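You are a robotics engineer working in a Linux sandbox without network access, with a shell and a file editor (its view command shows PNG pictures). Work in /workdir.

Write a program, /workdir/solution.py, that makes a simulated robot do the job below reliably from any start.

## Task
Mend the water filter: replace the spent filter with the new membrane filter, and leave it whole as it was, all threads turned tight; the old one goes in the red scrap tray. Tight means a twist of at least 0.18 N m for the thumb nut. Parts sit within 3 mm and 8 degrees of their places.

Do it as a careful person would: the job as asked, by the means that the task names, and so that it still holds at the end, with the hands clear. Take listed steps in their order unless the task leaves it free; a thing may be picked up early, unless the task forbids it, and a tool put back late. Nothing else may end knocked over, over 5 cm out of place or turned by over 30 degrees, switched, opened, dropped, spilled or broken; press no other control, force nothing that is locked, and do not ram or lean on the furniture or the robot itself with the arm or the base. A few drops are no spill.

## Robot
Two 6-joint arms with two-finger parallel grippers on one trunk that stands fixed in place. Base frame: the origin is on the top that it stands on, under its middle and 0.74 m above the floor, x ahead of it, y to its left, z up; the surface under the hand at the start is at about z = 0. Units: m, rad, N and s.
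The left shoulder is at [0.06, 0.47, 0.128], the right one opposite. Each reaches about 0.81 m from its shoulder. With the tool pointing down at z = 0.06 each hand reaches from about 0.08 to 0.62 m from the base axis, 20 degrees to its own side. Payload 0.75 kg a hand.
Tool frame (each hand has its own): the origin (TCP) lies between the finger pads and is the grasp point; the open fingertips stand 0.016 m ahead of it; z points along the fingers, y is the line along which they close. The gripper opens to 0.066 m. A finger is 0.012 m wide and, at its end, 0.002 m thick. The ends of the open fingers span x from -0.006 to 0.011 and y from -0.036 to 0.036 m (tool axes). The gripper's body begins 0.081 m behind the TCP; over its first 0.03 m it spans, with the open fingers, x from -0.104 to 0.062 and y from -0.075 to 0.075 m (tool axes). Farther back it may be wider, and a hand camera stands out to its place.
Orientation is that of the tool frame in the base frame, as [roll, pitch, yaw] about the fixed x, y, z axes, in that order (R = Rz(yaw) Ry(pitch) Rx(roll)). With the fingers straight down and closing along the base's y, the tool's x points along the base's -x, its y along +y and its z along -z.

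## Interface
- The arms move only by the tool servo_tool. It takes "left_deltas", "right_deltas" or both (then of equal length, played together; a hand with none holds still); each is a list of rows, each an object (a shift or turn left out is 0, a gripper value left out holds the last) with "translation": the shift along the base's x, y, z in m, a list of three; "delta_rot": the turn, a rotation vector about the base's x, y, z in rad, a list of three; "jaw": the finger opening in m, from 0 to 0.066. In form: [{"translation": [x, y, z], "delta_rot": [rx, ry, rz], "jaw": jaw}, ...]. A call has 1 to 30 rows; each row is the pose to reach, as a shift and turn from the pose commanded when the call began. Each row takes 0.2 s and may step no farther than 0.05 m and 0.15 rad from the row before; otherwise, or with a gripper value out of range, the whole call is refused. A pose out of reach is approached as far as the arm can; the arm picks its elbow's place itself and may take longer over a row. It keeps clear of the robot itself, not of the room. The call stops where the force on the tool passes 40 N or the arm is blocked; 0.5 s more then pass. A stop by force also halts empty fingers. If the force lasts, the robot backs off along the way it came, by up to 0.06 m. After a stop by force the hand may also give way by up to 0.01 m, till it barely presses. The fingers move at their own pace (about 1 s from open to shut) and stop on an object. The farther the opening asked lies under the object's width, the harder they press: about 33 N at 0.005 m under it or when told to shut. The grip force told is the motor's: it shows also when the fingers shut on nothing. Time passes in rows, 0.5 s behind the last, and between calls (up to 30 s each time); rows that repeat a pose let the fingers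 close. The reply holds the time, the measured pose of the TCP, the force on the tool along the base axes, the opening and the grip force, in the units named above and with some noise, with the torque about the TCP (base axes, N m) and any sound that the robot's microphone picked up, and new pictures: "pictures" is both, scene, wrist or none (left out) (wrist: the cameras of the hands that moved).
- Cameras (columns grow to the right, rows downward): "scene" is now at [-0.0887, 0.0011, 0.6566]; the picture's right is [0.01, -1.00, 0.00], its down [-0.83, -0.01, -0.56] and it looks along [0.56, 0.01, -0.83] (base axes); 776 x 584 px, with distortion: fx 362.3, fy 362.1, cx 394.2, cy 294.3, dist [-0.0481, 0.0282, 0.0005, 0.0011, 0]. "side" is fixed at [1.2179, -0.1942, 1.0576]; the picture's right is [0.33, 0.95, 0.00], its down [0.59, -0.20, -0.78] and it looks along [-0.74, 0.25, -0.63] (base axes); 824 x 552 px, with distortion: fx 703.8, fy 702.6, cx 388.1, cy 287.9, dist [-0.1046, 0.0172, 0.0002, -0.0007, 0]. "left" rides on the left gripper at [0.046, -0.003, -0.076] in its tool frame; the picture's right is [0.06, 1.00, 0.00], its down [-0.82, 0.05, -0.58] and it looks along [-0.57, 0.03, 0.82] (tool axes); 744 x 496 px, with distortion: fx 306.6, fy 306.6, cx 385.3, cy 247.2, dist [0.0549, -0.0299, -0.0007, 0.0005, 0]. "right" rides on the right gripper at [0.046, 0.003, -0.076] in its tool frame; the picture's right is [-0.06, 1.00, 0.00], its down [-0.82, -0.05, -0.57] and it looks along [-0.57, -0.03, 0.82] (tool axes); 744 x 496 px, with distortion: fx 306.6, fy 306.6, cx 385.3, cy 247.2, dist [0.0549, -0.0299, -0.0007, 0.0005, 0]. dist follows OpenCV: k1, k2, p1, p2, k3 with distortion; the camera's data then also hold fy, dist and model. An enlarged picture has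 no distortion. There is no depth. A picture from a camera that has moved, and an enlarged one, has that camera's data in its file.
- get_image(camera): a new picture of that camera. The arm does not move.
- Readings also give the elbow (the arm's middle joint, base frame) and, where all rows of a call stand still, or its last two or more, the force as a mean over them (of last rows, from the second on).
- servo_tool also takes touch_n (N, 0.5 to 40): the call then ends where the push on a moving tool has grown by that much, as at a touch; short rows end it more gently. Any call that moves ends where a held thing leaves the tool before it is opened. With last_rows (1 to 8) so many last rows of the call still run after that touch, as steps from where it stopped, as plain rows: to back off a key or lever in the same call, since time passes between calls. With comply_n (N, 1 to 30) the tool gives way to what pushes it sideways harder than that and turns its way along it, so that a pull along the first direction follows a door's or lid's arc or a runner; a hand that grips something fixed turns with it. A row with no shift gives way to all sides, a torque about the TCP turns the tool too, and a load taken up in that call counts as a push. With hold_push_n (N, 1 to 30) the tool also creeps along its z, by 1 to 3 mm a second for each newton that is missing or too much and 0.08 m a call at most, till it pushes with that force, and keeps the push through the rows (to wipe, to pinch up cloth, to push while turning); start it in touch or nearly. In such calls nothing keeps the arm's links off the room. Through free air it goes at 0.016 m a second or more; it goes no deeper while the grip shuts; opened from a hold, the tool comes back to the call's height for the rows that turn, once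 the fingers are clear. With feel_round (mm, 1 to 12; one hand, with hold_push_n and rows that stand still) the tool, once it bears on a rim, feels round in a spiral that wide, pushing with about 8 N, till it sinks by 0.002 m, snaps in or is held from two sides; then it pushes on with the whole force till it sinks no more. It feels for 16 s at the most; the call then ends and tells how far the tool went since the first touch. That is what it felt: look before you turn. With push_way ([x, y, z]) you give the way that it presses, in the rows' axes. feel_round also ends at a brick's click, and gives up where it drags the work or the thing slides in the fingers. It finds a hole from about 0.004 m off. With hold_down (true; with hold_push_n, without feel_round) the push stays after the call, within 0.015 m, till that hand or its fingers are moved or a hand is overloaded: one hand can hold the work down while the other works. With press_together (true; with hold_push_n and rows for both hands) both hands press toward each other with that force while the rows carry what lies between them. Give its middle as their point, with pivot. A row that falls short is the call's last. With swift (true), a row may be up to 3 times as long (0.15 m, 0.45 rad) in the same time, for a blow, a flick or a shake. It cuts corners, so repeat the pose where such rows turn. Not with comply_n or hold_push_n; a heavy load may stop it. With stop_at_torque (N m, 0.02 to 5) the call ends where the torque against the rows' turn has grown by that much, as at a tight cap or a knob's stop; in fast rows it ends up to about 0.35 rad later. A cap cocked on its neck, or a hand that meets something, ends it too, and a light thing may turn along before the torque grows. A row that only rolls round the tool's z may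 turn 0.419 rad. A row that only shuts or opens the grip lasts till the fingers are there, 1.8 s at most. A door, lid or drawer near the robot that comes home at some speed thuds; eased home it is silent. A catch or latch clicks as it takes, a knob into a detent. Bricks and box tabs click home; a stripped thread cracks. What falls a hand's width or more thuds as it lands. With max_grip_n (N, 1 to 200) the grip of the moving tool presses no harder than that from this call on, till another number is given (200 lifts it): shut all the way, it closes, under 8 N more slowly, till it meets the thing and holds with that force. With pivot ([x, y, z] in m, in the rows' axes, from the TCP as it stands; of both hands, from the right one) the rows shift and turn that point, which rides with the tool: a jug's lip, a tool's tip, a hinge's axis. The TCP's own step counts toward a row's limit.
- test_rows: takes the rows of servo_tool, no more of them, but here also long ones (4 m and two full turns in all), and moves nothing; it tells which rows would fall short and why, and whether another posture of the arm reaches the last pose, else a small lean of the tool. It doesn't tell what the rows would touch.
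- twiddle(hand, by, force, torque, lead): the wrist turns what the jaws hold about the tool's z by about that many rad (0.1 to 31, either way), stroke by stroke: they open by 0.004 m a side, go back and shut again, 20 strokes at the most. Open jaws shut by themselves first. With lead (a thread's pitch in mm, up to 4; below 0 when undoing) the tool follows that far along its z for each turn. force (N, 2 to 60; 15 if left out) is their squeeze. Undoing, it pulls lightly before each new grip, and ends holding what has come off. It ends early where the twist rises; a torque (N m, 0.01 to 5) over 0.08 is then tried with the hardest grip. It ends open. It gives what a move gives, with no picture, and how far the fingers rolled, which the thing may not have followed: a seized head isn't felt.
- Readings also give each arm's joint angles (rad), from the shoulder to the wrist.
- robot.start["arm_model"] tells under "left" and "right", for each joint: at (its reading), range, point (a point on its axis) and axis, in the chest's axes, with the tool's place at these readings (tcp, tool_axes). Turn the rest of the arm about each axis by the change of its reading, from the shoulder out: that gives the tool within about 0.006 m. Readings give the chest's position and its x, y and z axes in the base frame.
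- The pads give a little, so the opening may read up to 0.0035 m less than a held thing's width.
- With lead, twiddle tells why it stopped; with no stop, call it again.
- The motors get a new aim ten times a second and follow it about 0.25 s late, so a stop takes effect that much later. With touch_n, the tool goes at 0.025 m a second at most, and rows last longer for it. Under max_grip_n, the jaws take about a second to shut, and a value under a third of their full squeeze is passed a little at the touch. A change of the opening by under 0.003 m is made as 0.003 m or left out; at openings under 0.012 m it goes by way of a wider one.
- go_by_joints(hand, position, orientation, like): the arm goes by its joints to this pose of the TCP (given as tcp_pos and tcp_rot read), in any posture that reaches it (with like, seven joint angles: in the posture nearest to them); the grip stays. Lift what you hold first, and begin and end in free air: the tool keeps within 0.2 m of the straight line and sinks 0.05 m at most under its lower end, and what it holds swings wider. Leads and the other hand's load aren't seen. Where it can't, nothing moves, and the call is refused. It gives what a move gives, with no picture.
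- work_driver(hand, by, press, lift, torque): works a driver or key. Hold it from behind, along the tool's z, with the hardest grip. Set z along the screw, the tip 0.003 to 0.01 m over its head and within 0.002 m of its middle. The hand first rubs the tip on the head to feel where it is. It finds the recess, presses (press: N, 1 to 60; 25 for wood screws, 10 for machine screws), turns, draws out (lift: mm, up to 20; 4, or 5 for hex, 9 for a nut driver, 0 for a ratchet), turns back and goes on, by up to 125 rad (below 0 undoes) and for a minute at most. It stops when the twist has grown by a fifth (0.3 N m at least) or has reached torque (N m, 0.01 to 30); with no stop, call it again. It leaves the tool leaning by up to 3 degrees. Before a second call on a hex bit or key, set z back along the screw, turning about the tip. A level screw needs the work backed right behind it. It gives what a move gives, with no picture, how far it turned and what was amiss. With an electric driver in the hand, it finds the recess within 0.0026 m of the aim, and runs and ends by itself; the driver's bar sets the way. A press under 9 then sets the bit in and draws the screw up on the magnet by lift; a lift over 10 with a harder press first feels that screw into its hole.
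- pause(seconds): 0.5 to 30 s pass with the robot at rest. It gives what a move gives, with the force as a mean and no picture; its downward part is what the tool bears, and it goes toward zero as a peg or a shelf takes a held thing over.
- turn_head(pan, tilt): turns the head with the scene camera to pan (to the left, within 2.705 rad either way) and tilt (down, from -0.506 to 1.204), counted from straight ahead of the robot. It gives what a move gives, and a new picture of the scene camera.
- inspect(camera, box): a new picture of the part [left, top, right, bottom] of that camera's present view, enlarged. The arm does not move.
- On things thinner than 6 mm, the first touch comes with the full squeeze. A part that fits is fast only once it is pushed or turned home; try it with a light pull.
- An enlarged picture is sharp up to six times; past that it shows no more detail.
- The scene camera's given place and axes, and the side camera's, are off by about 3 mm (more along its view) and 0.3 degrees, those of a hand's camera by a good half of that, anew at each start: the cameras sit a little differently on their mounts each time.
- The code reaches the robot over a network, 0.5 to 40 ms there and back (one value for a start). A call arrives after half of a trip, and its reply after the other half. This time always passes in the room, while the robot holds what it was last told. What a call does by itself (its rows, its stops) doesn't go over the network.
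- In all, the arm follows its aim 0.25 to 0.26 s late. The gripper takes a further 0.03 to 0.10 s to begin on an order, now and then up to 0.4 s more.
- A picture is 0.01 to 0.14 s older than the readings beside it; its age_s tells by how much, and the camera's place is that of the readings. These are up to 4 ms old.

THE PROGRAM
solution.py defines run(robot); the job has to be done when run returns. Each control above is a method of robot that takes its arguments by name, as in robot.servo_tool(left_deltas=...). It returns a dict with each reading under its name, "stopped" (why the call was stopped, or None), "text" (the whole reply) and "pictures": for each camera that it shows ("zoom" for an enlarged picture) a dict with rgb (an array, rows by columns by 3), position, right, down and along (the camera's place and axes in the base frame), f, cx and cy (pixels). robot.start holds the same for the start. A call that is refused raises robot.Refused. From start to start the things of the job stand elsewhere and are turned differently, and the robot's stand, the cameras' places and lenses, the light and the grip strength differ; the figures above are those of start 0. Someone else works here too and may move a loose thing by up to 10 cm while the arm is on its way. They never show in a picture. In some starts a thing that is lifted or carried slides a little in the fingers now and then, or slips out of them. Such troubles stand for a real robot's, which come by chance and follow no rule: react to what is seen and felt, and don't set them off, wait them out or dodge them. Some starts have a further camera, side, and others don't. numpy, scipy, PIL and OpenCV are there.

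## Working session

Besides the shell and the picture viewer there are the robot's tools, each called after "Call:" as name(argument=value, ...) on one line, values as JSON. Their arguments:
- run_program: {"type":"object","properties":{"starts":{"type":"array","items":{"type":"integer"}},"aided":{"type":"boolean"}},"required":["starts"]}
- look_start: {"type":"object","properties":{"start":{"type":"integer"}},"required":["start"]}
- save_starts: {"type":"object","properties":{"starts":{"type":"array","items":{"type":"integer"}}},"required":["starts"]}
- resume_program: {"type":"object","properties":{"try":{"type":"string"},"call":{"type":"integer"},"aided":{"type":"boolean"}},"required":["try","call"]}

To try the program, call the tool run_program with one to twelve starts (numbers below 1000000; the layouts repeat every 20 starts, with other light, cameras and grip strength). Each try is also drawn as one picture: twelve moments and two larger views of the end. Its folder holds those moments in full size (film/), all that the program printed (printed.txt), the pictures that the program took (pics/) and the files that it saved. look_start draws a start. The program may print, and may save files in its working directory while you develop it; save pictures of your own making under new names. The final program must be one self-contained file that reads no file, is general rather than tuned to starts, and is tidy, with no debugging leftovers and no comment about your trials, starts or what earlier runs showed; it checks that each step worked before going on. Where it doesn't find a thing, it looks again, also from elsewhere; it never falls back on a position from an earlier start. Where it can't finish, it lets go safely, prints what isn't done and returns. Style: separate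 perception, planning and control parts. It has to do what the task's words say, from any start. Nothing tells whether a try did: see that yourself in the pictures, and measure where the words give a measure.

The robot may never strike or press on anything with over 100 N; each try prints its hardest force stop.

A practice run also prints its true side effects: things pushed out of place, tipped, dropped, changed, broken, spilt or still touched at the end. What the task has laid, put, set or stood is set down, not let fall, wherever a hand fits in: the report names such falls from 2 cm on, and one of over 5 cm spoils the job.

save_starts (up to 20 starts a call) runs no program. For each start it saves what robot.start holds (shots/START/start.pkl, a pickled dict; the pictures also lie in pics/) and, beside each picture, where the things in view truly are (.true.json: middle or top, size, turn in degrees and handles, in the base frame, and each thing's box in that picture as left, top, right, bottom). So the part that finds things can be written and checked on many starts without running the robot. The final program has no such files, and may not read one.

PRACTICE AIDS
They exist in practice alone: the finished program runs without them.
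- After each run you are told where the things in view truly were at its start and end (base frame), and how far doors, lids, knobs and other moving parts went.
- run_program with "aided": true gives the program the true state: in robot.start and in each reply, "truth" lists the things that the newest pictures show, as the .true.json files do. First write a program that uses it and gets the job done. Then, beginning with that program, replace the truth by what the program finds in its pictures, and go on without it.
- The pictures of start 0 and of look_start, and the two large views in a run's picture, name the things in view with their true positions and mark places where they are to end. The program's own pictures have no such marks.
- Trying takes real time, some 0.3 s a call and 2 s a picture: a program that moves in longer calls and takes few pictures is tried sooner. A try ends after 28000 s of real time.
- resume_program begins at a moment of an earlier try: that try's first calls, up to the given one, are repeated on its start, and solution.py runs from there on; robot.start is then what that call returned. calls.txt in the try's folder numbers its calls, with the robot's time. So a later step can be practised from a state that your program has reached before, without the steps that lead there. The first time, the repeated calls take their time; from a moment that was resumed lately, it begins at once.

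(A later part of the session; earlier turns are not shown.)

```bash
cd /workdir && cat src/z_dev.py dev.py mock.py t15.py; ls runs ck; ls runs/* | head -80
```

```text
import pickle, time, os, glob, traceback
def fmt(v,k=1e3): return '['+' '.join('%.1f'%(x*k) for x in np.ravel(v))+']'
def fpose(e): return fmt(e[:3])+fmt(e[3:],1/DEG)
class Rec:
    def __init__(s, robot):
        s._r=robot; s.start=robot.start; s.Refused=robot.Refused; s.n=0; s.tag=''; s.t0=time.time(); s.clock=robot.start['clock']; s.truth=None
        s._keep('start',{},robot.start)
    def _keep(s,name,kw,r):
        q={k:v for k,v in r.items() if k!='pictures'}
        q['pictures']={c:{k:(v if k!='rgb' else cv2.imencode('.png',v)[1]) for k,v in p.items()} for c,p in (r.get('pictures') or {}).items()}
        with open('log.pkl','ab') as f: pickle.dump((s.n,s.tag,name,kw,q),f)
        s.last=r; s.clock=r.get('clock',s.clock)
        if r.get('pictures'): s.truth=r.get('truth')
    def __getattr__(s,name):
        def call(**kw):
            r=getattr(s._r,name)(**kw); s.n+=1
            s._keep(name,kw,r)
            if r.get('stopped') or r.get('heard'): T('     !!',name,r.get('stopped'),r.get('heard'))
            return r
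        return call
REC=None; JOB=None
def T(*a):
    with open('trace.txt','a') as f: print('#%d t%.0f'%(REC.n,REC.clock),*a,file=f)
def state(job):
    S=job.scene
    d=dict(colours=[p.material for p in S.filters],board=S.board.place,rack=S.rack.place,parts={p.name:(p.place,p.state) for p in S.parts},
           scene={k:v for k,v in vars(S).items() if isinstance(v,(float,int,np.ndarray))},room=[b.place for b in job.bar_room],
           job={k:v for k,v in vars(job).items() if isinstance(v,(float,int,np.ndarray,set))})
    for side,h in job.hands.items():
        plain=lambda o:{k:v for k,v in vars(o).items() if isinstance(v,(float,np.ndarray))}
        d[side]=dict(hand=plain(h),held=h.held and h.held.name,arm=plain(h.arm),chain=plain(h.arm.chain),lag=plain(h.arm.lag))
    return d
def restore(job,d):
    S=job.scene; S.stock(d['colours']); S.board.place=d['board']; S.rack.place=d['rack']; vars(S).update(d['scene']); vars(job).update(d.get('job',{}))
    for p in S.parts: p.place,p.state=d['parts'][p.name]
    job.bar_room=[S.bar.stand_in(p) for p in d['room']]
    for side,h in job.hands.items():
        e=d[side]; h.hold=None; vars(h).update(e['hand']); h.held=([p for p in S.parts if p.name==e['held']]+[None])[0]
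        vars(h.arm).update(e['arm']); vars(h.arm.chain).update(e['chain']); vars(h.arm.lag).update(e['lag'])
TRUE={'spent filter':'spent filter','new filter':'new membrane filter','clamp bar':'clamp bar','scrap tray':'red scrap tray','white filter':'sediment filter','blue filter':'carbon filter','green filter':'polishing filter'}
def vs_truth(part):
    name=TRUE.get(part.name) or part.name.split(' ',1)[1]
    tr=[t for t in REC.truth or [] if t['name']==name]; rk=[t for t in REC.truth or [] if t['name']=='blue kit board']
    if not tr or not rk: return part.name+':-'
    c=part.centre-np.r_[JOB.scene.board.place[:2,3]-rk[0]['centre'][:2],0]
    t=min(tr,key=lambda t:norm(np.array(t['centre'])-c))
    return '%s err%s z%.1f tilt %.1f/%s'%(part.name,fmt(c-t['centre']),part.place[2,3]*1e3,part.tilt/DEG,t['tilt'])+('' if part.round and 'filter' not in name else ' yaw %.1f/%.0f'%(yaw_of(part.place)/DEG,t['yaw']+90))
def hook(cls,name,after):
    f=getattr(cls,name)
    def g(s,*a,**k):
        arm=s.arm if hasattr(s,'arm') else s
        pre=arm.pose if hasattr(arm,'pose') else None
        if name=='locate':
            with open('looks.pkl','ab') as fh: pickle.dump((REC.n,s.side,[p.name for p in (a[1] if len(a)>1 else ())],state(JOB)),fh)
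        r=f(s,*a,**k); after(s,a,k,r,pre); return r
    setattr(cls,name,g)
def a_locate(h,a,k,r,pre):
    S=h.scene; parts=list(a[1] if len(a)>1 else ())+[h.held]*(h.held is not None)
    T(h.side[0],'look',r,'%.2f/%d'%agreement(h.outlines,[b for b in S.bodies() if b is not h.held]),'corr',fpose(difference(h.arm.pose,pre)),'|',*['%s %.2f/%d;'%(vs_truth(p),*agreement(h.outlines,[p])) for p in parts],
      *(['hold',fpose(difference(h.hold,h.hold0))] if h.held and getattr(h,'hold0',None) is not None else []))
def rel(arm): return fmt(arm.pose[:3,3]-JOB.scene.rack.place[:3,3])
def install():
    hook(Hand,'locate',a_locate)
    hook(Arm,'move',lambda s,a,k,r,p:T(s.side[0],'move',rel(s),'miss',fpose(difference(a[0],s.pose))))
    hook(Arm,'settle',lambda s,a,k,r,p:T(s.side[0],'settle',fpose(difference(a[0]@pose(a[1]),p@pose(a[1]))),'->',fpose(difference(a[0]@pose(a[1]),s.pose@pose(a[1])))))
    hook(Arm,'push',lambda s,a,k,r,p:T(s.side[0],'push',a[0][2],'moved',fpose(difference(s.pose,p)),rel(s),'F',s.force,'w',s.width))
    hook(Arm,'grip',lambda s,a,k,r,p:T(s.side[0],'grip',a,'moved',fpose(difference(s.pose,p)),'w',s.width))
    hook(Arm,'roll',lambda s,a,k,r,p:T(s.side[0],'roll %.2f'%a[0],'at %.3f'%s.joints[5],'moved',fmt((s.pose-p)[:3,3]),rel(s),'Tz',s.torque[2],'w',s.width))
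    hook(Hand,'go',lambda s,a,k,r,p:T(s.side[0],'go',rel(s.arm),'miss',fpose(difference(a[0],s.arm.pose)),'q',s.arm.joints.round(2),'lean %.0f'%(angle_between(-s.arm.pose[:3,2],EZ)/DEG)))
    hook(Hand,'close_on',lambda s,a,k,r,p:setattr(s,'hold0',s.hold))
def dev_run(robot,until=99):
    global REC,JOB
    REC=Rec(robot); install(); first=0
    number=int(os.getcwd().split('start')[-1].split('_')[0]); os.makedirs('/workdir/ck',exist_ok=True)
    if robot.start['clock']>0.5:
        cks=[pickle.load(open(f,'rb')) for f in glob.glob(f'/workdir/ck/{number}_*.ck')]
        key=lambda c:abs(c['clock']-robot.start['clock'])+1e3*norm(np.array(c['at'])-np.r_[robot.start['left_tcp_pos'],robot.start['right_tcp_pos']])
        ck=min(cks,key=key); print('resume',ck['step'],ck['n'],key(ck))
        REC.start=pickle.load(open(f'/workdir/ck/{number}.start','rb')); JOB=Job(REC); restore(JOB,ck['state']); first=ck['step']; REC.n=ck['n']
    else:
        pickle.dump(dict(robot.start),open(f'/workdir/ck/{number}.start','wb')); JOB=Job(REC)
    for k,(text,step,args) in list(enumerate(JOB.steps()))[first:until]:
        T('=====',k,text)
        try: step(*args)
        except Exception as e:
            T(traceback.format_exc()); print('FAILED',k,text,repr(e)); break
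        r=REC.pause(seconds=0.5)
        pickle.dump(dict(step=k+1,n=REC.n,clock=r['clock'],at=np.r_[r['left_tcp_pos'],r['right_tcp_pos']],state=state(JOB)),open(f'/workdir/ck/{number}_{os.path.basename(os.getcwd())[:3]}_{k+1}.ck','wb'))
        T('checkpoint',k+1)
    print('calls',REC.n,'clock',REC.clock,'real %.0f'%(time.time()-REC.t0))
import pickle, json, glob, time, sys
import numpy as np, cv2
from PIL import Image
np.set_printoptions(precision=2,suppress=True,linewidth=200)
for f in ('a_geom','b_kit','c_vision','d_scene'): exec(open(f'/workdir/src/{f}.py').read())
def loadpic(base):
    base=base.replace('.png','')
    p=json.load(open(base+'.json')); p['rgb']=np.array(Image.open(base+'.png').convert('RGB')); return p
def assembled_old(rack=(0.32,-0.005,0)):
    K=pose(rack)
    B=[Body('kit',kit_solids(),K.copy()),Body('ring',ring_solids(),K.copy())]
    for i,m in enumerate(['white','blue','brown','green']):
        B.append(Body('f%d'%i,filter_solids(m),K@pose((0,(1.5-i)*d('pitch'),d('fil_z')))))
    B.append(Body('new',filter_solids('yellow'),K@pose((d('board_at'),d('ring_y'),d('board_z')))))
    B.append(Body('bar',bar_solids(),K@pose((0,0,d('bar_z')))))
    for s in(-1,1):
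        B.append(Body('nut%d'%s,nut_solids(),K@pose((0,s*d('stud_y'),d('nut_z')))))
        B.append(Body('link%d'%s,link_solids(),K@pose((0,s*d('pitch'),d('link_z')))))
    B.append(Body('tray',tray_solids(),K@pose((d('board_at'),d('tray_at'),d('board_z')))))
    return B
def draw(view,bodies,out=None,scale=2,crop=None,alledges=False,outline=None):
    im=view.rgb.astype(np.uint8)
    x0,y0,x1,y1=crop or (0,0,*view.size)
    im=cv2.resize(im[y0:y1,x0:x1],None,fx=scale,fy=scale,interpolation=cv2.INTER_CUBIC)
    def dot(p,c,r=1):
        q=((np.array(p)-(x0,y0)+0.5)*scale-0.5)
        if np.all(np.abs(q)<1e4): cv2.circle(im,tuple(int(round(v*16)) for v in q),int(r*16),c,-1,cv2.LINE_AA,4)
    if alledges:
        for b in bodies:
            eye=apply(inverse(b.place),view.place[:3,3])
            for s in b.solids:
                P=apply(inverse(view.place)@b.place,s.edges(eye)[0][::alledges])
                P=P[P[:,2]>0.4*norm(P)]
                if not len(P): continue
                dep,_,_=cast(view,bodies,unit(P))
                for p in view.project(P[dep>norm(P)-0.0006]): dot(p,(255,0,255),0.6)
    else:
        o=outline
        if o is None: o=Outline(view,bodies); o.search(4)
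        miss,w=o.match(0.8); off=o.offsets()
        for p,n,m,ww,f in zip(o.pixels,o.normal,miss,w,off):
            dot(p+n*f,(0,255,0) if abs(m)<0.5 and ww>0.1 else (255,255,0) if abs(m)<1.2 and ww>0.1 else (255,0,255),0.9)
    if out: Image.fromarray(im).save(out)
    return im
def tile(ims,cols,out):
    h=max(i.shape[0] for i in ims);w=max(i.shape[1] for i in ims)
    W=np.zeros((h*((len(ims)+cols-1)//cols),w*cols,3),np.uint8)
    for k,i in enumerate(ims): W[h*(k//cols):h*(k//cols)+i.shape[0],w*(k%cols):w*(k%cols)+i.shape[1]]=i
    Image.fromarray(W).save(out)
exec(open('/workdir/src/e_arm.py').read())
def loadlog(run):
    out=[]
    with open(glob.glob(f'/workdir/runs/{run}*/log.pkl')[0],'rb') as f:
        while True:
            try: out.append(pickle.load(f))
            except EOFError: return out
def pic(r,cam=None):
    p=dict(r['pictures'][cam] if cam else list(r['pictures'].values())[0]); p['rgb']=cv2.imdecode(p['rgb'],1); return p
def tool(r,h): return pose(r[h+'_tcp_pos'],Rotation.from_euler('xyz',r[h+'_tcp_rot']).as_matrix())
def fmt(v,k=1e3): return '['+' '.join('%.1f'%(x*k) for x in np.ravel(v))+']'
def fpose(e): return fmt(e[:3])+fmt(e[3:],1/DEG)
"""A kinematic stand-in robot: catches crashes and planning failures before a real run. No hand pictures."""
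import pickle, sys, os, json, numpy as np, shutil
from scipy.spatial.transform import Rotation as Rot
G={'__name__':'sol'}; exec(compile(open('/workdir/solution.py').read(),'solution.py','exec'),G); globals().update({k:v for k,v in G.items() if not k.startswith('__')})
class Mock:
    class Refused(Exception): pass
    def __init__(s,start):
        s.start=pickle.load(open(f'/workdir/shots/{start}/start.pkl','rb'))
        s.K={h:Chain(s.start['arm_model'][h],pose(s.start['chest position']),g) for h,g in SIDES.items()}
        s.q={h:s.K[h].zero.copy() for h in s.K}; s.aim={h:s.q[h].copy() for h in s.K}; s.w={h:.066 for h in s.K}; s.t=0; s.M={}; s.nutz={h:NUT_Z for h in s.K}; s.on={h:True for h in s.K}; s.pics=0
        for h in s.K: s.M[h]=inverse(s.fk(h,s.q[h]))@View(s.start['pictures'][h]).told
    def fk(s,h,q): return s.K[h].forward(q)[0]
    def reply(s,**k):
        r=dict(stopped=None,text='',clock=s.t,pictures={})
        for h in s.K:
            T=s.fk(h,s.q[h]); q=np.zeros(7); q[JOINTS]=s.q[h]
            r.update({h+'_tcp_pos':list(T[:3,3]),h+'_tcp_rot':list(Rot.from_matrix(T[:3,:3]).as_euler('xyz')),h+'_force':[0,0,0],h+'_torque':[0,0,0],h+'_grip_width':s.w[h],h+'_gripper_force':0.,h+'_joint angles':list(q)})
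        r.update(k); return r
    def step(s,h,aim):
        s.aim[h]=aim; free=aim-Lag.SAG*s.K[h].forward(aim)[1][2,:6]; old=s.q[h]
        q=np.clip(old,free-Lag.FRICTION,free+Lag.FRICTION)
        J=G['JOB']; H=J.hands[h]; S=J.scene; stop=None
        if H.held:
            P=s.fk(h,q)@H.hold; part=H.held; near=norm((P-S.seat_of(part))[:2,3])<0.02
            lo,hi=(part.seat[2,3] if near else MAT_TOP+TRAY_FLOOR*(norm((P-S.tray.place)[:2,3])<.05)),9
            if part in S.nuts.values() and near:
                if not s.on[h] and P[2,3]<STUD_TOP: s.on[h]=True; s.nutz[h]=NUT_Z+.003
                if s.on[h]:
                    d=s.K[h].sign*(q[5]-old[5])*THREAD_LEAD/2/np.pi
                    if s.nutz[h]+d<NUT_Z-1e-9 and d<0: q[5]=old[5]+(q[5]-old[5])*(NUT_Z-s.nutz[h])/d; stop='torque'; d=NUT_Z-s.nutz[h]
                    s.nutz[h]+=d; lo=hi=s.nutz[h]
                    if lo>NUT_Z+.0035: s.on[h]=False; hi=9
            z=np.clip(P[2,3],lo,hi)
            if z!=P[2,3]:
                q=q.copy()
                if abs((s.fk(h,old)@H.hold)[2,3]-z)<3e-4: q[:5]=old[:5]; P=s.fk(h,q)@H.hold
                q[1]+=(z-P[2,3])/s.K[h].forward(q)[1][2,1]
        s.q[h]=q; return stop
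    def servo_tool(s,**kw):
        stop=None
        for h in s.K:
            rows=kw.get(h+'_deltas')
            if not rows: continue
            assert len(rows)<=30
            T0=s.fk(h,s.aim[h]); P=T0
            for row in rows:
                T=nudged(T0,np.r_[row.get('translation',[0,0,0]),row.get('delta_rot',[0,0,0])])
                v=turn_vector(P[:3,:3].T@T[:3,:3]); assert norm((T-P)[:3,3])<=.05 and norm(v)<=(.419 if norm(v[:2])<.003 else .15),v
                st=s.step(h,s.K[h].solve(T,s.aim[h])); P=T; s.t+=.2
                if 'jaw' in row:
                    s.t+=.8; s.w[h]=row['jaw']
                    if row['jaw']<.005:
                        J=G['JOB']; c=[p for p in J.scene.parts if p.grasp and p.state!='lost' and norm(apply(p.place,EZ*p.grasp.height)-apply(s.fk(h,s.q[h]),PAD))<.012]
                        s.w[h]=(J.hands[h].held or c[0]).grasp.width-.002
                if st and 'stop_at_torque' in kw: stop=st; s.aim[h]=s.q[h]; break
        s.t+=.5
        return s.reply(stopped=stop)
    def pic(s,camera):
        p=dict(s.start['pictures'][camera]); s.pics+=1
        if camera in s.K:
            T=s.fk(camera,s.q[camera])@s.M[camera]; p.update(position=T[:3,3],right=T[:3,0],down=T[:3,1],along=T[:3,2])
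        return p
    def get_image(s,camera): return dict(stopped=None,text='',pictures={camera:s.pic(camera)})
    def inspect(s,camera,box): return dict(stopped=None,text='',pictures={'zoom':s.pic(camera)})
    def go_by_joints(s,hand,position,orientation,like=None):
        s.step(hand,s.K[hand].solve(pose(position,Rot.from_euler('xyz',orientation).as_matrix()),s.q[hand])); return s.reply()
    def turn_head(s,**kw): return dict(s.reply(),pictures={'scene':s.pic('scene')})
    def pause(s,**kw): return s.reply()
def locate(h,view,parts=()):
    h.view,h.fingers=view,Body('fingers',finger_solids(h.arm.width)); h.ride(h.arm.pose); return True
Hand.locate=locate; Hand.sees=lambda h,p:True
class NoPng:
    def __getattr__(s,k): return (lambda *a:(0,None)) if k=='imencode' else getattr(cv2,k)
G['cv2']=NoPng()
for n in sys.argv[1:]:
    d='/tmp/mock_start%d'%(900000+int(n)); shutil.rmtree(d,ignore_errors=True); os.makedirs(d); os.chdir(d)
    m=Mock(int(n)); G['run'](m); G['install']=lambda:None; print(n,'pictures',m.pics,flush=True)
os.system('rm -f /workdir/ck/9000*')
from dev import *
for run in ('007_start0','007_start8'):
  L=loadlog(run); last=None; M0={}
  for n,tag,name,kw,r in L[:110]:
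    if 'left_tcp_pos' in r: last=r
    if name=='get_image' and kw['camera']!='scene':
        h=kw['camera']; p=r['pictures'][h]; C=pose(p['position'],np.array([p['right'],p['down'],p['along']]).T); T=tool(last,h)
        M0.setdefault(h,inverse(T)@C)
        if n%3==0 or n>80: print(n,h,'%.0f'%(heading_of(T)/DEG),fpose(difference(C,T@M0[h])),p.get('age_s'))
ck:
0.start
0_007_1.ck
0_007_2.ck
0_007_3.ck
1.start
1_007_1.ck
1_007_2.ck
1_007_3.ck
4.start
4_007_1.ck
4_007_2.ck
4_007_3.ck
8.start
8_007_1.ck
8_007_2.ck
8_007_3.ck

runs:
002_start0
003_start0
004_start0
004_start1
004_start4
005_start0
005_start1
005_start4
006_start0
006_start1
006_start2
006_start3
007_start0
007_start1
007_start4
007_start8
runs/002_start0:
calls.txt
film
film.png
pics
printed.txt
solution.py

runs/003_start0:
calls.txt
film
film.png
log.pkl
pics
printed.txt
solution.py

runs/004_start0:
calls.txt
film
film.png
log.pkl
pics
printed.txt
solution.py

runs/004_start1:
calls.txt
film
film.png
log.pkl
pics
printed.txt
solution.py

runs/004_start4:
calls.txt
film
film.png
log.pkl
pics
printed.txt
solution.py

runs/005_start0:
calls.txt
film
film.png
log.pkl
pics
printed.txt
solution.py

runs/005_start1:
calls.txt
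film
film.png
log.pkl
pics
printed.txt
solution.py

runs/005_start4:
calls.txt
film
film.png
log.pkl
pics
printed.txt
solution.py

runs/006_start0:
calls.txt
film
film.png
log.pkl
pics
printed.txt
solution.py
```

```bash
cd /workdir && cat runs/007_start0/trace.txt | cut -c1-220
```

```text
#0 t0 ===== 0 look the kit over
#2 t0 l look True 0.81/734 corr [5.8 7.6 -0.4][1.0 1.3 2.5] |
#4 t5 l go [-84.8 372.4 301.9] miss [2.2 0.3 -1.9][0.1 0.4 0.1] q [ 0.54 -0.49  1.78 -0.01  1.81  0.49] lean 0
#5 t5 l look True 0.95/383 corr [5.3 -0.3 -0.9][0.0 0.2 0.1] |
#6 t5 r look True 0.82/711 corr [2.6 -5.3 1.4][0.4 3.7 -1.0] |
#8 t9 r go [-83.3 -367.3 302.9] miss [0.7 0.4 -2.9][-0.4 0.6 0.3] q [ 0.54 -0.49  1.79 -0.07  1.8   0.5 ] lean 1
#9 t9 r look True 0.89/375 corr [4.5 1.9 -0.4][0.0 0.1 -0.0] |
#11 t16 checkpoint 1
#11 t16 ===== 1 pull the right pipe link off
#12 t21 r go [-1.1 -60.7 229.5] miss [1.0 0.2 0.5][0.2 0.2 0.3] q [ 1.04  0.46  0.92 -0.07  1.74 -0.58] lean 0
#13 t21 r look True 0.97/767 corr [0.3 -0.3 0.3][0.2 0.1 0.0] | right pipe link err[0.2 0.7 0.0] z158.0 tilt 0.0/0 yaw -0.0/0 0.99/137;
#14 t22 r move [0.4 -59.4 209.8] miss [-0.2 -1.0 2.2][0.4 -0.2 0.0]
#15 t22 r look True 0.95/785 corr [-0.1 -0.1 0.1][0.0 0.0 0.0] | right pipe link err[0.2 1.0 0.0] z158.0 tilt 0.0/0 yaw -0.0/0 0.97/155;
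#20 t27 r settle [-0.3 -0.2 2.4][0.5 -0.3 0.0] -> [-0.1 -0.4 1.1][0.2 -0.1 0.0]
#21 t29 r move [0.9 -59.4 180.1] miss [-0.8 -1.0 4.9][0.6 -0.3 0.0]
#27 t34 r settle [-0.8 -0.9 4.9][0.6 -0.3 0.0] -> [0.0 0.4 0.6][0.4 -0.2 0.0]
#29 t36 r grip (0, 200.0) moved [-0.1 0.0 -1.6][-0.0 -0.0 -0.0] w 0.0108
#30 t37      !! servo_tool None pop
#30 t37 r push 4.0 moved [-0.3 -0.2 4.4][0.4 -0.4 0.1] [-0.3 -60.9 187.2] F [ 1.8  6.  -2.9] w 0.0108
#31 t38 r push 7.0 moved [-0.2 -0.8 10.7][1.1 -0.8 -0.1] [-0.6 -61.8 197.9] F [ 2.8  5.1 -5.3] w 0.0108
#32 t40 r move [-1.4 -61.8 216.6] miss [1.3 1.1 1.2][0.1 -0.1 -0.3]
#33 t40 r look True 0.97/404 corr [-0.1 0.1 0.2][0.0 0.0 0.0] | right pipe link err[-0.3 1.2 -0.3] z191.7 tilt 0.3/0 yaw 0.2/0 0.82/67; hold [-0.6 -0.0 0.1][0.0 -0.0 0.1]
#34 t45 r go [-128.9 -258.7 78.3] miss [-1.2 -0.9 0.6][-0.0 0.2 0.0] q [ 1.05 -0.23  2.35 -0.07  1.   -0.57] lean 0
#35 t45 r look True 0.96/199 corr [-0.6 -3.2 -0.5][-0.0 0.0 0.0] | right pipe link err[-0.4 -0.6 -0.4] z52.6 tilt 0.2/0 yaw 0.0/0 1.00/106; hold [-0.5 -0.1 0.2][0.1 0.1 0.0]
#36 t47 r move [-130.6 -260.0 37.4] miss [0.5 0.5 1.5][0.7 -0.3 0.4]
#37 t47 r look True 1.00/142 corr [0.1 -0.2 -0.2][0.0 0.0 0.0] | right pipe link err[0.0 -0.0 -0.1] z11.9 tilt 0.9/1 yaw -0.4/0 1.00/106; hold [-0.5 -0.1 0.2][0.2 0.1 0.0]
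#38 t48 r settle [0.0 1.3 2.1][0.8 -0.4 0.3] -> [-0.0 -0.3 0.1][0.2 -0.0 -0.2]
#39 t49 r push -3.0 moved [-0.2 -0.1 -2.5][-0.4 0.1 -0.0] [-130.3 -259.3 36.4] F [-0.3 -2.4  2.2] w 0.0108
#40 t50 r push -3.0 moved [-0.1 -0.3 -1.8][-0.2 0.1 -0.0] [-130.3 -259.6 34.6] F [0.5 1.7 5.8] w 0.0108
#42 t52 r grip (0.031,) moved [-0.0 0.0 -0.1][-0.0 -0.0 -0.0] w 0.0308
#43 t53 r move [-131.8 -259.3 80.3] miss [1.4 -0.2 -0.8][-0.1 0.1 0.0]
#44 t53 r look True 0.99/441 corr [-0.1 -0.3 -0.2][0.1 0.0 -0.0] | right pipe link err[-0.1 -0.0 0.0] z9.0 tilt 0.0/0 yaw 0.3/0 1.00/133;
#45 t54 checkpoint 2
#45 t54 ===== 2 pull the left pipe link off
#46 t59 r go [-81.9 -366.9 299.0] miss [-0.3 -1.1 1.0][0.2 -0.2 -0.0] q [ 0.56 -0.49  1.8  -0.07  1.81  0.5 ] lean 0
#47 t65 l go [-2.3 60.5 230.6] miss [2.4 0.0 -0.6][0.2 0.1 0.1] q [ 1.03  0.48  0.88 -0.01  1.75 -0.59] lean 0
#48 t65 l look True 0.90/705 corr [-2.0 3.5 0.6][0.2 0.1 -0.0] | left pipe link err[0.0 1.2 -0.0] z158.0 tilt 0.0/0 yaw -0.1/0 0.80/116;
#49 t66 l move [1.2 62.3 215.8] miss [-1.0 -1.7 -3.8][0.4 0.2 0.0]
#50 t66 l look True 0.88/680 corr [-0.0 0.0 -0.2][0.0 0.0 0.0] | left pipe link err[0.1 1.3 0.0] z158.0 tilt 0.0/0 yaw -0.0/0 0.79/127;
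#52 t68 l settle [-2.8 0.6 -4.0][0.5 0.3 0.1] -> [-0.4 0.3 0.2][0.3 -0.0 0.1]
#53 t70 l move [-0.5 59.6 179.3] miss [0.8 1.0 5.7][-0.5 -0.4 0.0]
#59 t75 l settle [0.8 0.9 5.7][-0.5 -0.4 0.0] -> [-0.2 0.6 2.1][-0.3 -0.1 0.0]
#61 t77 l grip (0, 200.0) moved [-2.0 -0.6 0.8][-0.1 0.4 -0.0] w 0.0112
#62 t79      !! servo_tool None pop
#62 t79 l push 4.0 moved [0.1 -0.4 6.2][-0.4 -0.3 -0.0] [-1.3 59.0 189.9] F [-1.1  2.6 -7.1] w 0.0112
#63 t80 l move [-1.3 59.4 216.8] miss [-0.2 0.0 1.9][-0.3 -0.1 0.1]
#64 t80 l look True 0.85/363 corr [0.0 0.1 -0.0][0.1 0.0 0.0] | left pipe link err[0.2 1.0 0.2] z191.2 tilt 0.6/0 yaw -0.2/0 0.81/79; hold [1.5 -0.0 0.3][-0.0 -0.8 0.1]
#65 t87 l go [-208.7 192.3 71.2] miss [-1.1 1.4 -0.3][0.3 0.1 -0.2] q [ 1.41 -0.07  2.2  -0.01  0.99 -0.21] lean 1
#66 t87 l look True 0.74/162 corr [0.4 0.4 -0.7][0.0 0.0 -0.0] | left pipe link err[0.3 1.4 -1.5] z44.5 tilt 0.5/0 yaw 0.3/0 0.92/97; hold [1.9 0.1 0.8][0.0 0.1 -0.1]
#67 t88 l move [-209.2 193.2 31.3] miss [-0.7 0.5 0.2][-0.2 0.1 0.4]
#68 t88 l look True 0.85/118 corr [0.5 -0.0 0.2][0.0 -0.0 -0.0] | left pipe link err[-0.4 0.8 -0.2] z5.8 tilt 0.2/0 yaw -0.6/-1 0.92/98; hold [1.8 -0.1 0.6][0.1 -0.2 0.1]
#70 t90 l settle [-2.6 2.3 -0.8][0.2 0.1 0.6] -> [-0.6 -0.5 0.7][-0.3 -0.1 0.2]
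#71 t92 l push -3.0 moved [0.2 0.5 -2.5][0.4 0.2 -0.1] [-208.9 194.5 28.0] F [-0.3  3.6  2.3] w 0.011
#72 t93 l push -3.0 moved [-0.2 0.6 -1.5][0.3 0.0 -0.0] [-209.1 195.1 26.5] F [-0.4  5.1  5.9] w 0.011
#74 t94 l grip (0.031,) moved [-0.2 -0.0 0.3][0.1 0.1 0.1] w 0.0312
#75 t96 l move [-209.6 194.7 73.3] miss [0.3 0.4 -1.5][0.5 -0.1 -0.1]
#76 t96 l look True 0.82/330 corr [-0.4 0.2 -0.2][0.1 0.0 -0.1] | left pipe link err[-0.1 0.8 0.0] z0.0 tilt 0.0/0 yaw -0.4/0 0.93/127;
#77 t97 checkpoint 3
#77 t97 ===== 3 unscrew the left thumb nut
#78 t102 l go [1.9 150.5 221.2] miss [-1.7 -0.5 1.5][-0.3 -0.3 -0.0] q [ 0.91  0.19  1.34 -0.01  1.59  0.86] lean 0
#79 t102 l look True 0.85/690 corr [0.1 -0.4 0.5][-0.2 -0.1 -0.0] | left thumb nut err[0.3 0.6 -0.4] z157.1 tilt 0.0/0 0.84/48;
#80 t104 l move [1.2 149.6 193.7] miss [-0.9 0.5 0.4][-0.1 -0.1 -0.0]
#81 t104 l look True 0.77/591 corr [0.1 -0.1 -0.2][0.0 -0.1 -0.0] | left thumb nut err[0.1 0.5 -0.4] z157.1 tilt 0.0/0 0.68/44;
#82 t105 l settle [-1.4 0.2 0.4][-0.0 0.0 0.1] -> [0.4 -0.4 0.6][-0.3 -0.4 0.0]
#83 t106 l move [0.1 149.1 178.9] miss [-0.0 0.8 -1.3][0.1 0.2 0.0]
#84 t107 l settle [-0.0 0.9 -1.3][0.1 0.2 0.0] -> [0.2 -0.3 0.1][-0.4 -0.0 -0.0]
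#85 t110 l roll -2.90 at -2.889 moved [1.5 3.0 0.0] [1.3 153.3 177.5] Tz -0.02 w 0.0452
#86 t110 l look True 0.83/719 corr [0.1 -0.7 0.8][0.2 -0.3 0.3] | left thumb nut err[0.3 0.6 -0.3] z157.2 tilt 0.0/0 0.72/66;
#86 t110 l settle [0.1 0.1 -0.3][-0.4 0.1 -0.0] -> [0.1 0.1 -0.3][-0.4 0.1 -0.0]
#88 t112 l grip (0, 200.0) moved [1.3 2.9 0.3][0.3 -0.1 0.2] w 0.0288
#89 t115 l roll 2.90 at 2.882 moved [0.7 -0.4 0.7] [1.8 152.4 179.1] Tz -0.05 w 0.0288
#90 t116 l push 5.0 moved [0.0 -0.0 0.1][-0.1 -0.0 0.1] [1.8 152.3 179.2] F [ 2.9 -4.8 -6. ] w 0.0288
#92 t118 l grip (0.045200000000000004,) moved [-0.0 -0.1 -0.1][0.0 -0.0 -0.0] w 0.0456
#93 t122 l roll -2.90 at -2.888 moved [-0.4 0.7 0.0] [1.4 152.9 179.1] Tz -0.01 w 0.0456
#94 t122 l look True 0.84/725 corr [0.1 -0.3 0.3][0.2 -0.2 0.2] | left thumb nut err[0.3 0.4 -0.1] z158.4 tilt 0.0/0 0.66/59;
#99 t126 l settle [-0.2 -0.2 -0.9][-0.4 0.3 0.0] -> [-0.2 -0.4 0.3][-0.1 0.2 -0.0]
#101 t128 l grip (0, 200.0) moved [1.5 2.3 -0.2][0.3 -0.1 0.2] w 0.0288
#102 t132 l roll 2.90 at 2.886 moved [0.3 -0.9 1.3] [1.7 151.7 179.7] Tz -0.04 w 0.0288
#103 t133 l push 5.0 moved [-0.0 0.0 0.1][-0.0 -0.0 0.3] [1.7 151.8 179.8] F [ 8.  -9.3 -1. ] w 0.0286
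#105 t135 l grip (0.045200000000000004,) moved [-0.5 0.3 -0.1][0.0 0.2 -0.0] w 0.0456
#106 t139 l roll -2.90 at -2.897 moved [-0.6 0.6 0.3] [0.6 152.7 180.0] Tz 0.0 w 0.0456
#107 t139 l look True 0.84/723 corr [0.4 -0.2 0.4][0.1 -0.2 0.1] | left thumb nut err[0.3 0.5 0.0] z159.5 tilt 0.0/0 0.73/66;
#107 t139 l settle [0.2 0.1 -0.6][0.1 0.0 -0.0] -> [0.2 0.1 -0.6][0.1 0.0 -0.0]
#109 t141 l grip (0, 200.0) moved [1.8 3.2 -0.2][0.3 -0.1 0.4] w 0.0286
#110 t144 l roll 2.90 at 2.892 moved [0.0 -0.4 1.2] [1.3 152.6 181.6] Tz -0.06 w 0.0286
#111 t146 l push 5.0 moved [-0.2 0.0 0.1][0.1 -0.1 0.2] [1.1 152.6 181.7] F [  5.9  -6.  -10.6] w 0.0286
#113 t147 l grip (0.045200000000000004,) moved [-0.3 -0.1 -0.2][0.0 0.1 -0.0] w 0.0456
#114 t151 l roll -2.90 at -2.886 moved [-0.6 0.4 0.1] [0.1 152.9 181.6] Tz 0.0 w 0.0456
#115 t151 l look True 0.84/723 corr [0.4 -0.3 0.3][0.1 -0.2 0.1] | left thumb nut err[0.2 0.4 0.2] z160.7 tilt 0.0/0 0.74/67;
#121 t157 l settle [0.5 0.0 -0.9][0.0 0.2 0.0] -> [0.9 0.3 2.2][-0.1 0.7 0.1]
#123 t158 l grip (0, 200.0) moved [2.7 3.1 -0.6][0.3 -0.2 0.4] w 0.0288
#124 t162 l roll 2.90 at 2.884 moved [0.3 -0.8 1.7] [1.4 152.0 180.2] Tz -0.06 w 0.0288
#125 t163 l push 5.0 moved [-0.0 0.0 0.1][0.0 0.0 0.2] [1.4 152.0 180.3] F [ 5.1 -6.7 -9.4] w 0.0288
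#127 t165 l grip (0.045200000000000004,) moved [-0.3 -0.2 -0.2][-0.3 -0.0 -0.0] w 0.0448
#128 t169 l roll -2.90 at -2.892 moved [-0.9 0.5 -0.3] [0.2 152.3 179.7] Tz 0.02 w 0.0448
#129 t169 l look True 0.82/702 corr [0.2 -0.1 0.4][0.1 -0.1 0.0] | left thumb nut err[0.1 0.4 0.2] z161.7 tilt 0.0/0 0.66/59;
#135 t175 l settle [0.2 0.7 1.7][0.4 1.0 0.0] -> [0.5 0.4 0.3][0.0 0.7 0.1]
#137 t176 l grip (0, 200.0) moved [2.4 3.2 0.3][0.4 -0.1 0.3] w 0.0288
#138 t180 l roll 2.90 at 2.885 moved [0.4 -0.6 1.3] [1.4 152.2 183.5] Tz -0.01 w 0.0288
#139 t181 l push 5.0 moved [-0.0 0.1 0.2][-0.1 0.1 -0.0] [1.4 152.3 183.6] F [  2.7  -4.7 -13.7] w 0.0288
#141 t183 l grip (0.045200000000000004,) moved [-1.1 0.6 0.0][0.1 0.2 0.0] w 0.0456
#142 t187 l roll -2.90 at -2.888 moved [-1.1 0.3 -0.3] [-0.7 153.2 183.3] Tz -0.03 w 0.0456
#143 t187 l look True 0.83/699 corr [0.3 -0.1 0.4][0.1 -0.1 0.1] | left thumb nut err[0.1 0.3 -0.6] z162.9 tilt 0.0/0 0.70/64;
#149 t192 l settle [0.9 -0.5 -0.4][0.0 0.3 0.0] -> [0.1 0.4 0.6][0.3 0.4 0.1]
#151 t194 l grip (0, 200.0) moved [3.4 2.4 0.2][0.2 -0.4 0.3] w 0.0286
#152 t198 l roll 2.90 at 2.892 moved [0.7 -1.4 1.5] [3.2 150.5 184.5] Tz -0.03 w 0.0286
#153 t199 l push 5.0 moved [0.0 0.0 0.2][0.0 -0.1 -0.0] [3.2 150.5 184.7] F [  5.1  -4.8 -10.2] w 0.0286
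#155 t201 l grip (0.045200000000000004,) moved [0.2 -0.5 -0.2][-0.1 -0.0 0.1] w 0.0456
#156 t205 l roll -2.90 at -2.887 moved [-0.8 0.9 0.2] [2.6 150.9 184.7] Tz 0.01 w 0.0456
#157 t205 l look True 0.84/733 corr [-0.1 -0.3 0.0][0.1 -0.1 0.2] | left thumb nut err[-0.1 0.3 -0.7] z163.8 tilt 0.0/0 0.72/63;
#163 t210 l settle [-1.1 2.1 -0.5][0.7 1.4 0.0] -> [0.8 0.0 -0.4][0.3 1.0 0.2]
#164 t210 l look True 0.82/706 corr [0.1 -0.1 0.2][-0.0 -0.0 -0.2] | left thumb nut err[0.2 0.4 -0.6] z163.9 tilt 0.0/0 0.69/61;
#170 t216 l settle [2.3 2.5 -0.6][0.5 0.9 0.0] -> [0.1 0.1 0.2][0.3 1.2 0.1]
#171 t216 l look True 0.84/731 corr [0.1 0.0 0.1][0.0 -0.0 -0.0] | left thumb nut err[0.3 0.5 -0.7] z163.8 tilt 0.0/0 0.71/62;
#177 t222 l settle [1.4 2.9 -0.2][0.4 1.1 0.0] -> [0.6 -0.3 -0.4][0.5 0.5 -0.0]
#178 t222 l look True 0.83/708 corr [0.1 -0.2 -0.0][0.0 -0.0 -0.0] | left thumb nut err[0.4 0.4 -0.5] z164.0 tilt 0.0/0 0.76/68;
#181 t224 l settle [2.2 2.5 -0.5][0.7 0.4 -0.0] -> [0.1 0.2 0.1][0.8 -0.0 -0.0]
#183 t226 l grip (0, 200.0) moved [3.0 2.2 0.7][0.2 -0.3 0.3] w 0.0288
#184 t230 l roll 2.90 at 2.895 moved [-0.9 -0.0 5.3] [1.6 152.0 190.4] Tz -0.02 w 0.0288
#185 t231 l push 5.0 moved [-0.5 0.1 6.7][-0.8 -0.6 0.1] [1.1 152.1 197.1] F [ 1.9 -1.6 -5.3] w 0.0288
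#186 t233 l move [-1.4 150.0 222.0] miss [1.0 -0.0 -0.5][0.2 0.2 0.1]
#187 t233 l look True 0.98/555 corr [0.3 -0.0 0.3][-0.0 -0.1 -0.0] | left thumb nut err[1.0 0.5 -0.9] z200.6 tilt 0.3/1 0.79/52; hold [-0.3 0.1 0.6][-0.1 0.3 -0.0]
#189 t242 l go [28.2 410.6 65.7] miss [-1.1 -0.7 1.0][0.2 -0.3 -0.1] q [ 0.23 -0.06  2.21 -0.01  0.97  0.18] lean 1
#190 t242 l look False 0.00/0 corr [0.0 0.0 0.0][0.0 0.0 0.0] | left thumb nut err[0.3 0.5 -1.5] z44.0 tilt 0.3/1 0.76/53; hold [-0.3 0.1 0.6][0.9 0.9 -144.9]
#191 t244 l move [26.4 409.1 26.0] miss [0.7 0.8 0.7][0.1 -0.3 -0.3]
#192 t244 l look False 0.00/0 corr [0.0 0.0 0.0][0.0 0.0 0.0] | left thumb nut err[0.6 -0.0 -1.1] z4.4 tilt 0.3/1 0.79/54; hold [-0.3 0.1 0.6][0.9 0.9 -144.9]
#192 t244 l settle [0.6 1.0 0.6][0.1 -0.3 -0.3] -> [0.6 1.0 0.6][0.1 -0.3 -0.3]
#193 t244 l look False 0.00/0 corr [0.0 0.0 0.0][0.0 0.0 0.0] | left thumb nut err[0.6 -0.0 -1.1] z4.4 tilt 0.3/1 0.81/55; hold [-0.3 0.1 0.6][0.9 0.9 -144.9]
#193 t244 l settle [0.6 1.0 0.6][0.1 -0.3 -0.3] -> [0.6 1.0 0.6][0.1 -0.3 -0.3]
#194 t244 l look False 0.00/0 corr [0.0 0.0 0.0][0.0 0.0 0.0] | left thumb nut err[0.5 -0.0 -1.2] z4.3 tilt 0.3/1 0.79/54; hold [-0.3 0.1 0.6][0.9 0.9 -144.9]
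#195 t246 l settle [0.7 1.0 0.7][0.1 -0.3 -0.3] -> [0.6 0.7 0.0][0.0 -0.2 0.3]
#196 t246 l look False 0.00/0 corr [0.0 0.0 0.0][0.0 0.0 0.0] | left thumb nut err[0.8 0.6 -0.6] z4.9 tilt 0.2/1 0.79/54; hold [-0.3 0.1 0.6][0.9 0.9 -144.9]
#196 t246 l settle [0.4 0.4 0.1][0.1 -0.1 0.3] -> [0.4 0.4 0.1][0.1 -0.1 0.3]
#196 t246 Traceback (most recent call last):
  File "solution.py", line 1876, in dev_run
    try: step(*args)
         ~~~~^^^^^^^
  File "solution.py", line 1659, in unscrew_nut
    self.park(hand)
    ~~~~~~~~~^^^^^^
  File "solution.py", line 1606, in park
    hand.set_down(hand.planner.parking(part, inverse(hand.hold), taken))
    ~~~~~~~~~~~~~^^^^^^^^^^^^^^^^^^^^^^^^^^^^^^^^^^^^^^^^^^^^^^^^^^^^^^^
  File "solution.py", line 1524, in set_down
    self.line_up(lambda: raised(place, 0.005), np.zeros(3), ROUGH)
    ~~~~~~~~~~~~^^^^^^^^^^^^^^^^^^^^^^^^^^^^^^^^^^^^^^^^^^^^^^^^^^
  File "solution.py", line 1516, in line_up
    self.steer(lambda: place() @ inverse(self.hold), apply(self.hold, point), within, *parts)
    ~~~~~~~~~~^^^^^^^^^^^^^^^^^^^^^^^^^^^^^^^^^^^^^^^^^^^^^^^^^^^^^^^^^^^^^^^^^^^^^^^^^^^^^^^
  File "solution.py", line 1465, in steer
    raise Trouble(f"the {self.side} hand's camera does not show the work")
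<run_path>.Trouble: the left hand's camera does not show the work
```

```bash
cd /workdir && tail -32 runs/007_start8/trace.txt | cut -c1-220; export OMP_NUM_THREADS=1; python3 t15.py | head -70
```

```text
#167 t212 l settle [-0.6 1.9 -0.1][-0.3 -0.2 -0.0] -> [0.2 -0.4 -0.7][-0.7 0.1 0.1]
#169 t214 l grip (0, 200.0) moved [-0.9 -0.6 0.0][-0.0 0.0 -0.0] w 0.0281
#170 t218 l roll 2.90 at 2.882 moved [-0.1 0.3 1.2] [1.0 150.0 185.5] Tz -0.04 w 0.0281
#171 t219 l push 5.0 moved [-0.6 -0.0 0.1][0.0 0.1 0.5] [0.4 150.0 185.6] F [ -1.8   2.9 -13.9] w 0.0281
#173 t221 l grip (0.045200000000000004,) moved [-0.1 -0.1 -0.2][-0.1 0.1 0.0] w 0.0451
#174 t225 l roll -2.90 at -2.882 moved [-0.9 -0.6 -0.0] [-0.6 149.3 185.4] Tz 0.04 w 0.0451
#175 t225 l look True 0.88/739 corr [0.1 -0.4 0.1][0.1 -0.1 0.2] | left thumb nut err[0.3 0.9 -0.0] z164.5 tilt 0.0/0 0.72/67;
#181 t231 l settle [-0.1 1.6 -0.5][-0.6 -0.2 -0.0] -> [0.2 -0.4 0.5][-1.2 -0.1 0.1]
#183 t233 l grip (0, 200.0) moved [-0.5 -0.7 0.2][-0.1 -0.1 -0.1] w 0.0281
#184 t236 l roll 2.90 at 2.884 moved [-0.4 -0.1 2.3] [0.9 149.3 186.9] Tz -0.02 w 0.0281
#185 t238 l push 5.0 moved [0.5 -0.5 3.4][-0.2 -0.2 0.2] [1.4 148.8 190.3] F [-0.2  0.3 -7.9] w 0.0281
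#187 t240 l grip (0.045200000000000004,) moved [-0.1 -0.1 0.5][-0.1 -0.0 -0.0] w 0.0451
#188 t244 l roll -2.90 at -2.883 moved [-0.7 -0.2 0.4] [0.6 148.5 191.3] Tz 0.02 w 0.0451
#189 t244 l look True 0.88/748 corr [-0.2 -0.2 0.3][0.1 -0.1 0.2] | left thumb nut err[0.3 0.8 0.6] z165.1 tilt 0.0/0 0.73/65;
#195 t249 l settle [-1.0 2.2 -5.4][-0.6 0.5 0.0] -> [0.4 0.3 -0.7][-0.6 0.0 -0.1]
#196 t249 l look True 0.85/721 corr [0.1 0.1 0.2][-0.0 -0.0 -0.1] | left thumb nut err[0.6 0.7 1.0] z165.5 tilt 0.0/0 0.73/70;
#202 t255 l settle [-1.9 0.8 -0.4][-0.5 0.0 -0.0] -> [-0.0 0.3 -0.7][-0.4 -1.3 -0.2]
#204 t257 l grip (0, 200.0) moved [-0.3 -0.2 0.3][-0.1 0.1 0.0] w 0.0281
#205 t259      !! servo_tool stopped in row 6 (left hand): the held thing left the tool; the commanded pose is now the measured one None
#205 t259 l roll 2.90 at -1.078 moved [10.2 7.0 3.1] [12.3 156.4 190.2] Tz 0.03 w 0.0
#206 t260 l push 5.0 moved [1.4 -0.2 13.7][-1.4 -1.4 -0.0] [13.7 156.1 203.8] F [-1.   0.1 -7.8] w 0.0
#206 t260 Traceback (most recent call last):
  File "solution.py", line 1876, in dev_run
    try: step(*args)
         ~~~~^^^^^^^
  File "solution.py", line 1650, in unscrew_nut
    hand.check()
    ~~~~~~~~~~^^
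  File "solution.py", line 1450, in check
    raise Missing(part, "is not in the fingers")
<run_path>.Missing: the left thumb nut is not in the fingers

6 right 0 [0.0 0.0 0.0][-0.0 0.0 -0.0] 0.053
9 right 1 [-0.0 0.0 0.0][-0.1 0.0 -0.0] 0.052
15 right 92 [-0.0 -0.3 -0.3][-0.2 0.0 0.1] 0.046
33 right 93 [-0.1 -0.4 -0.2][-0.2 0.1 -0.0] 0.05
48 left -93 [1.7 -1.9 -0.1][-0.1 -0.0 -0.0] 0.028
66 left -93 [1.4 -1.6 0.3][-0.1 -0.1 -0.0] 0.044
81 left -3 [0.2 0.1 0.2][-0.0 -0.0 -0.0] 0.043
86 left 142 [-1.2 -2.6 -0.3][-0.1 0.1 -0.1] 0.049
94 left 142 [-1.4 -2.4 0.4][-0.2 0.0 -0.2] 0.026
107 left 142 [-1.5 -2.3 0.2][-0.2 0.0 -0.1] 0.039
6 right 0 [0.0 0.0 0.0][0.0 -0.0 -0.0] 0.05
9 right -3 [-0.3 -0.1 -0.2][-0.0 -0.1 -0.0] 0.054
15 right 87 [0.4 -0.1 -0.2][0.0 -0.0 0.1] 0.039
27 right 89 [0.2 0.1 0.1][0.1 -0.1 0.0] 0.031
60 left -88 [0.9 1.2 -0.0][-0.0 -0.1 0.0] 0.03
72 left -88 [1.1 1.2 -0.1][-0.0 -0.0 0.0] 0.049
75 left 2 [-0.2 -0.7 -0.2][-0.0 -0.0 -0.0] 0.026
81 left 144 [2.3 -0.6 -0.0][-0.1 0.0 -0.2] 0.04
91 left 144 [2.1 -1.0 -0.3][0.0 -0.0 -0.2] 0.026
103 left 143 [2.2 -0.5 0.0][-0.0 0.0 -0.1] 0.038
107 left 143 [2.3 -0.9 -0.3][-0.0 -0.0 0.0] 0.052
```

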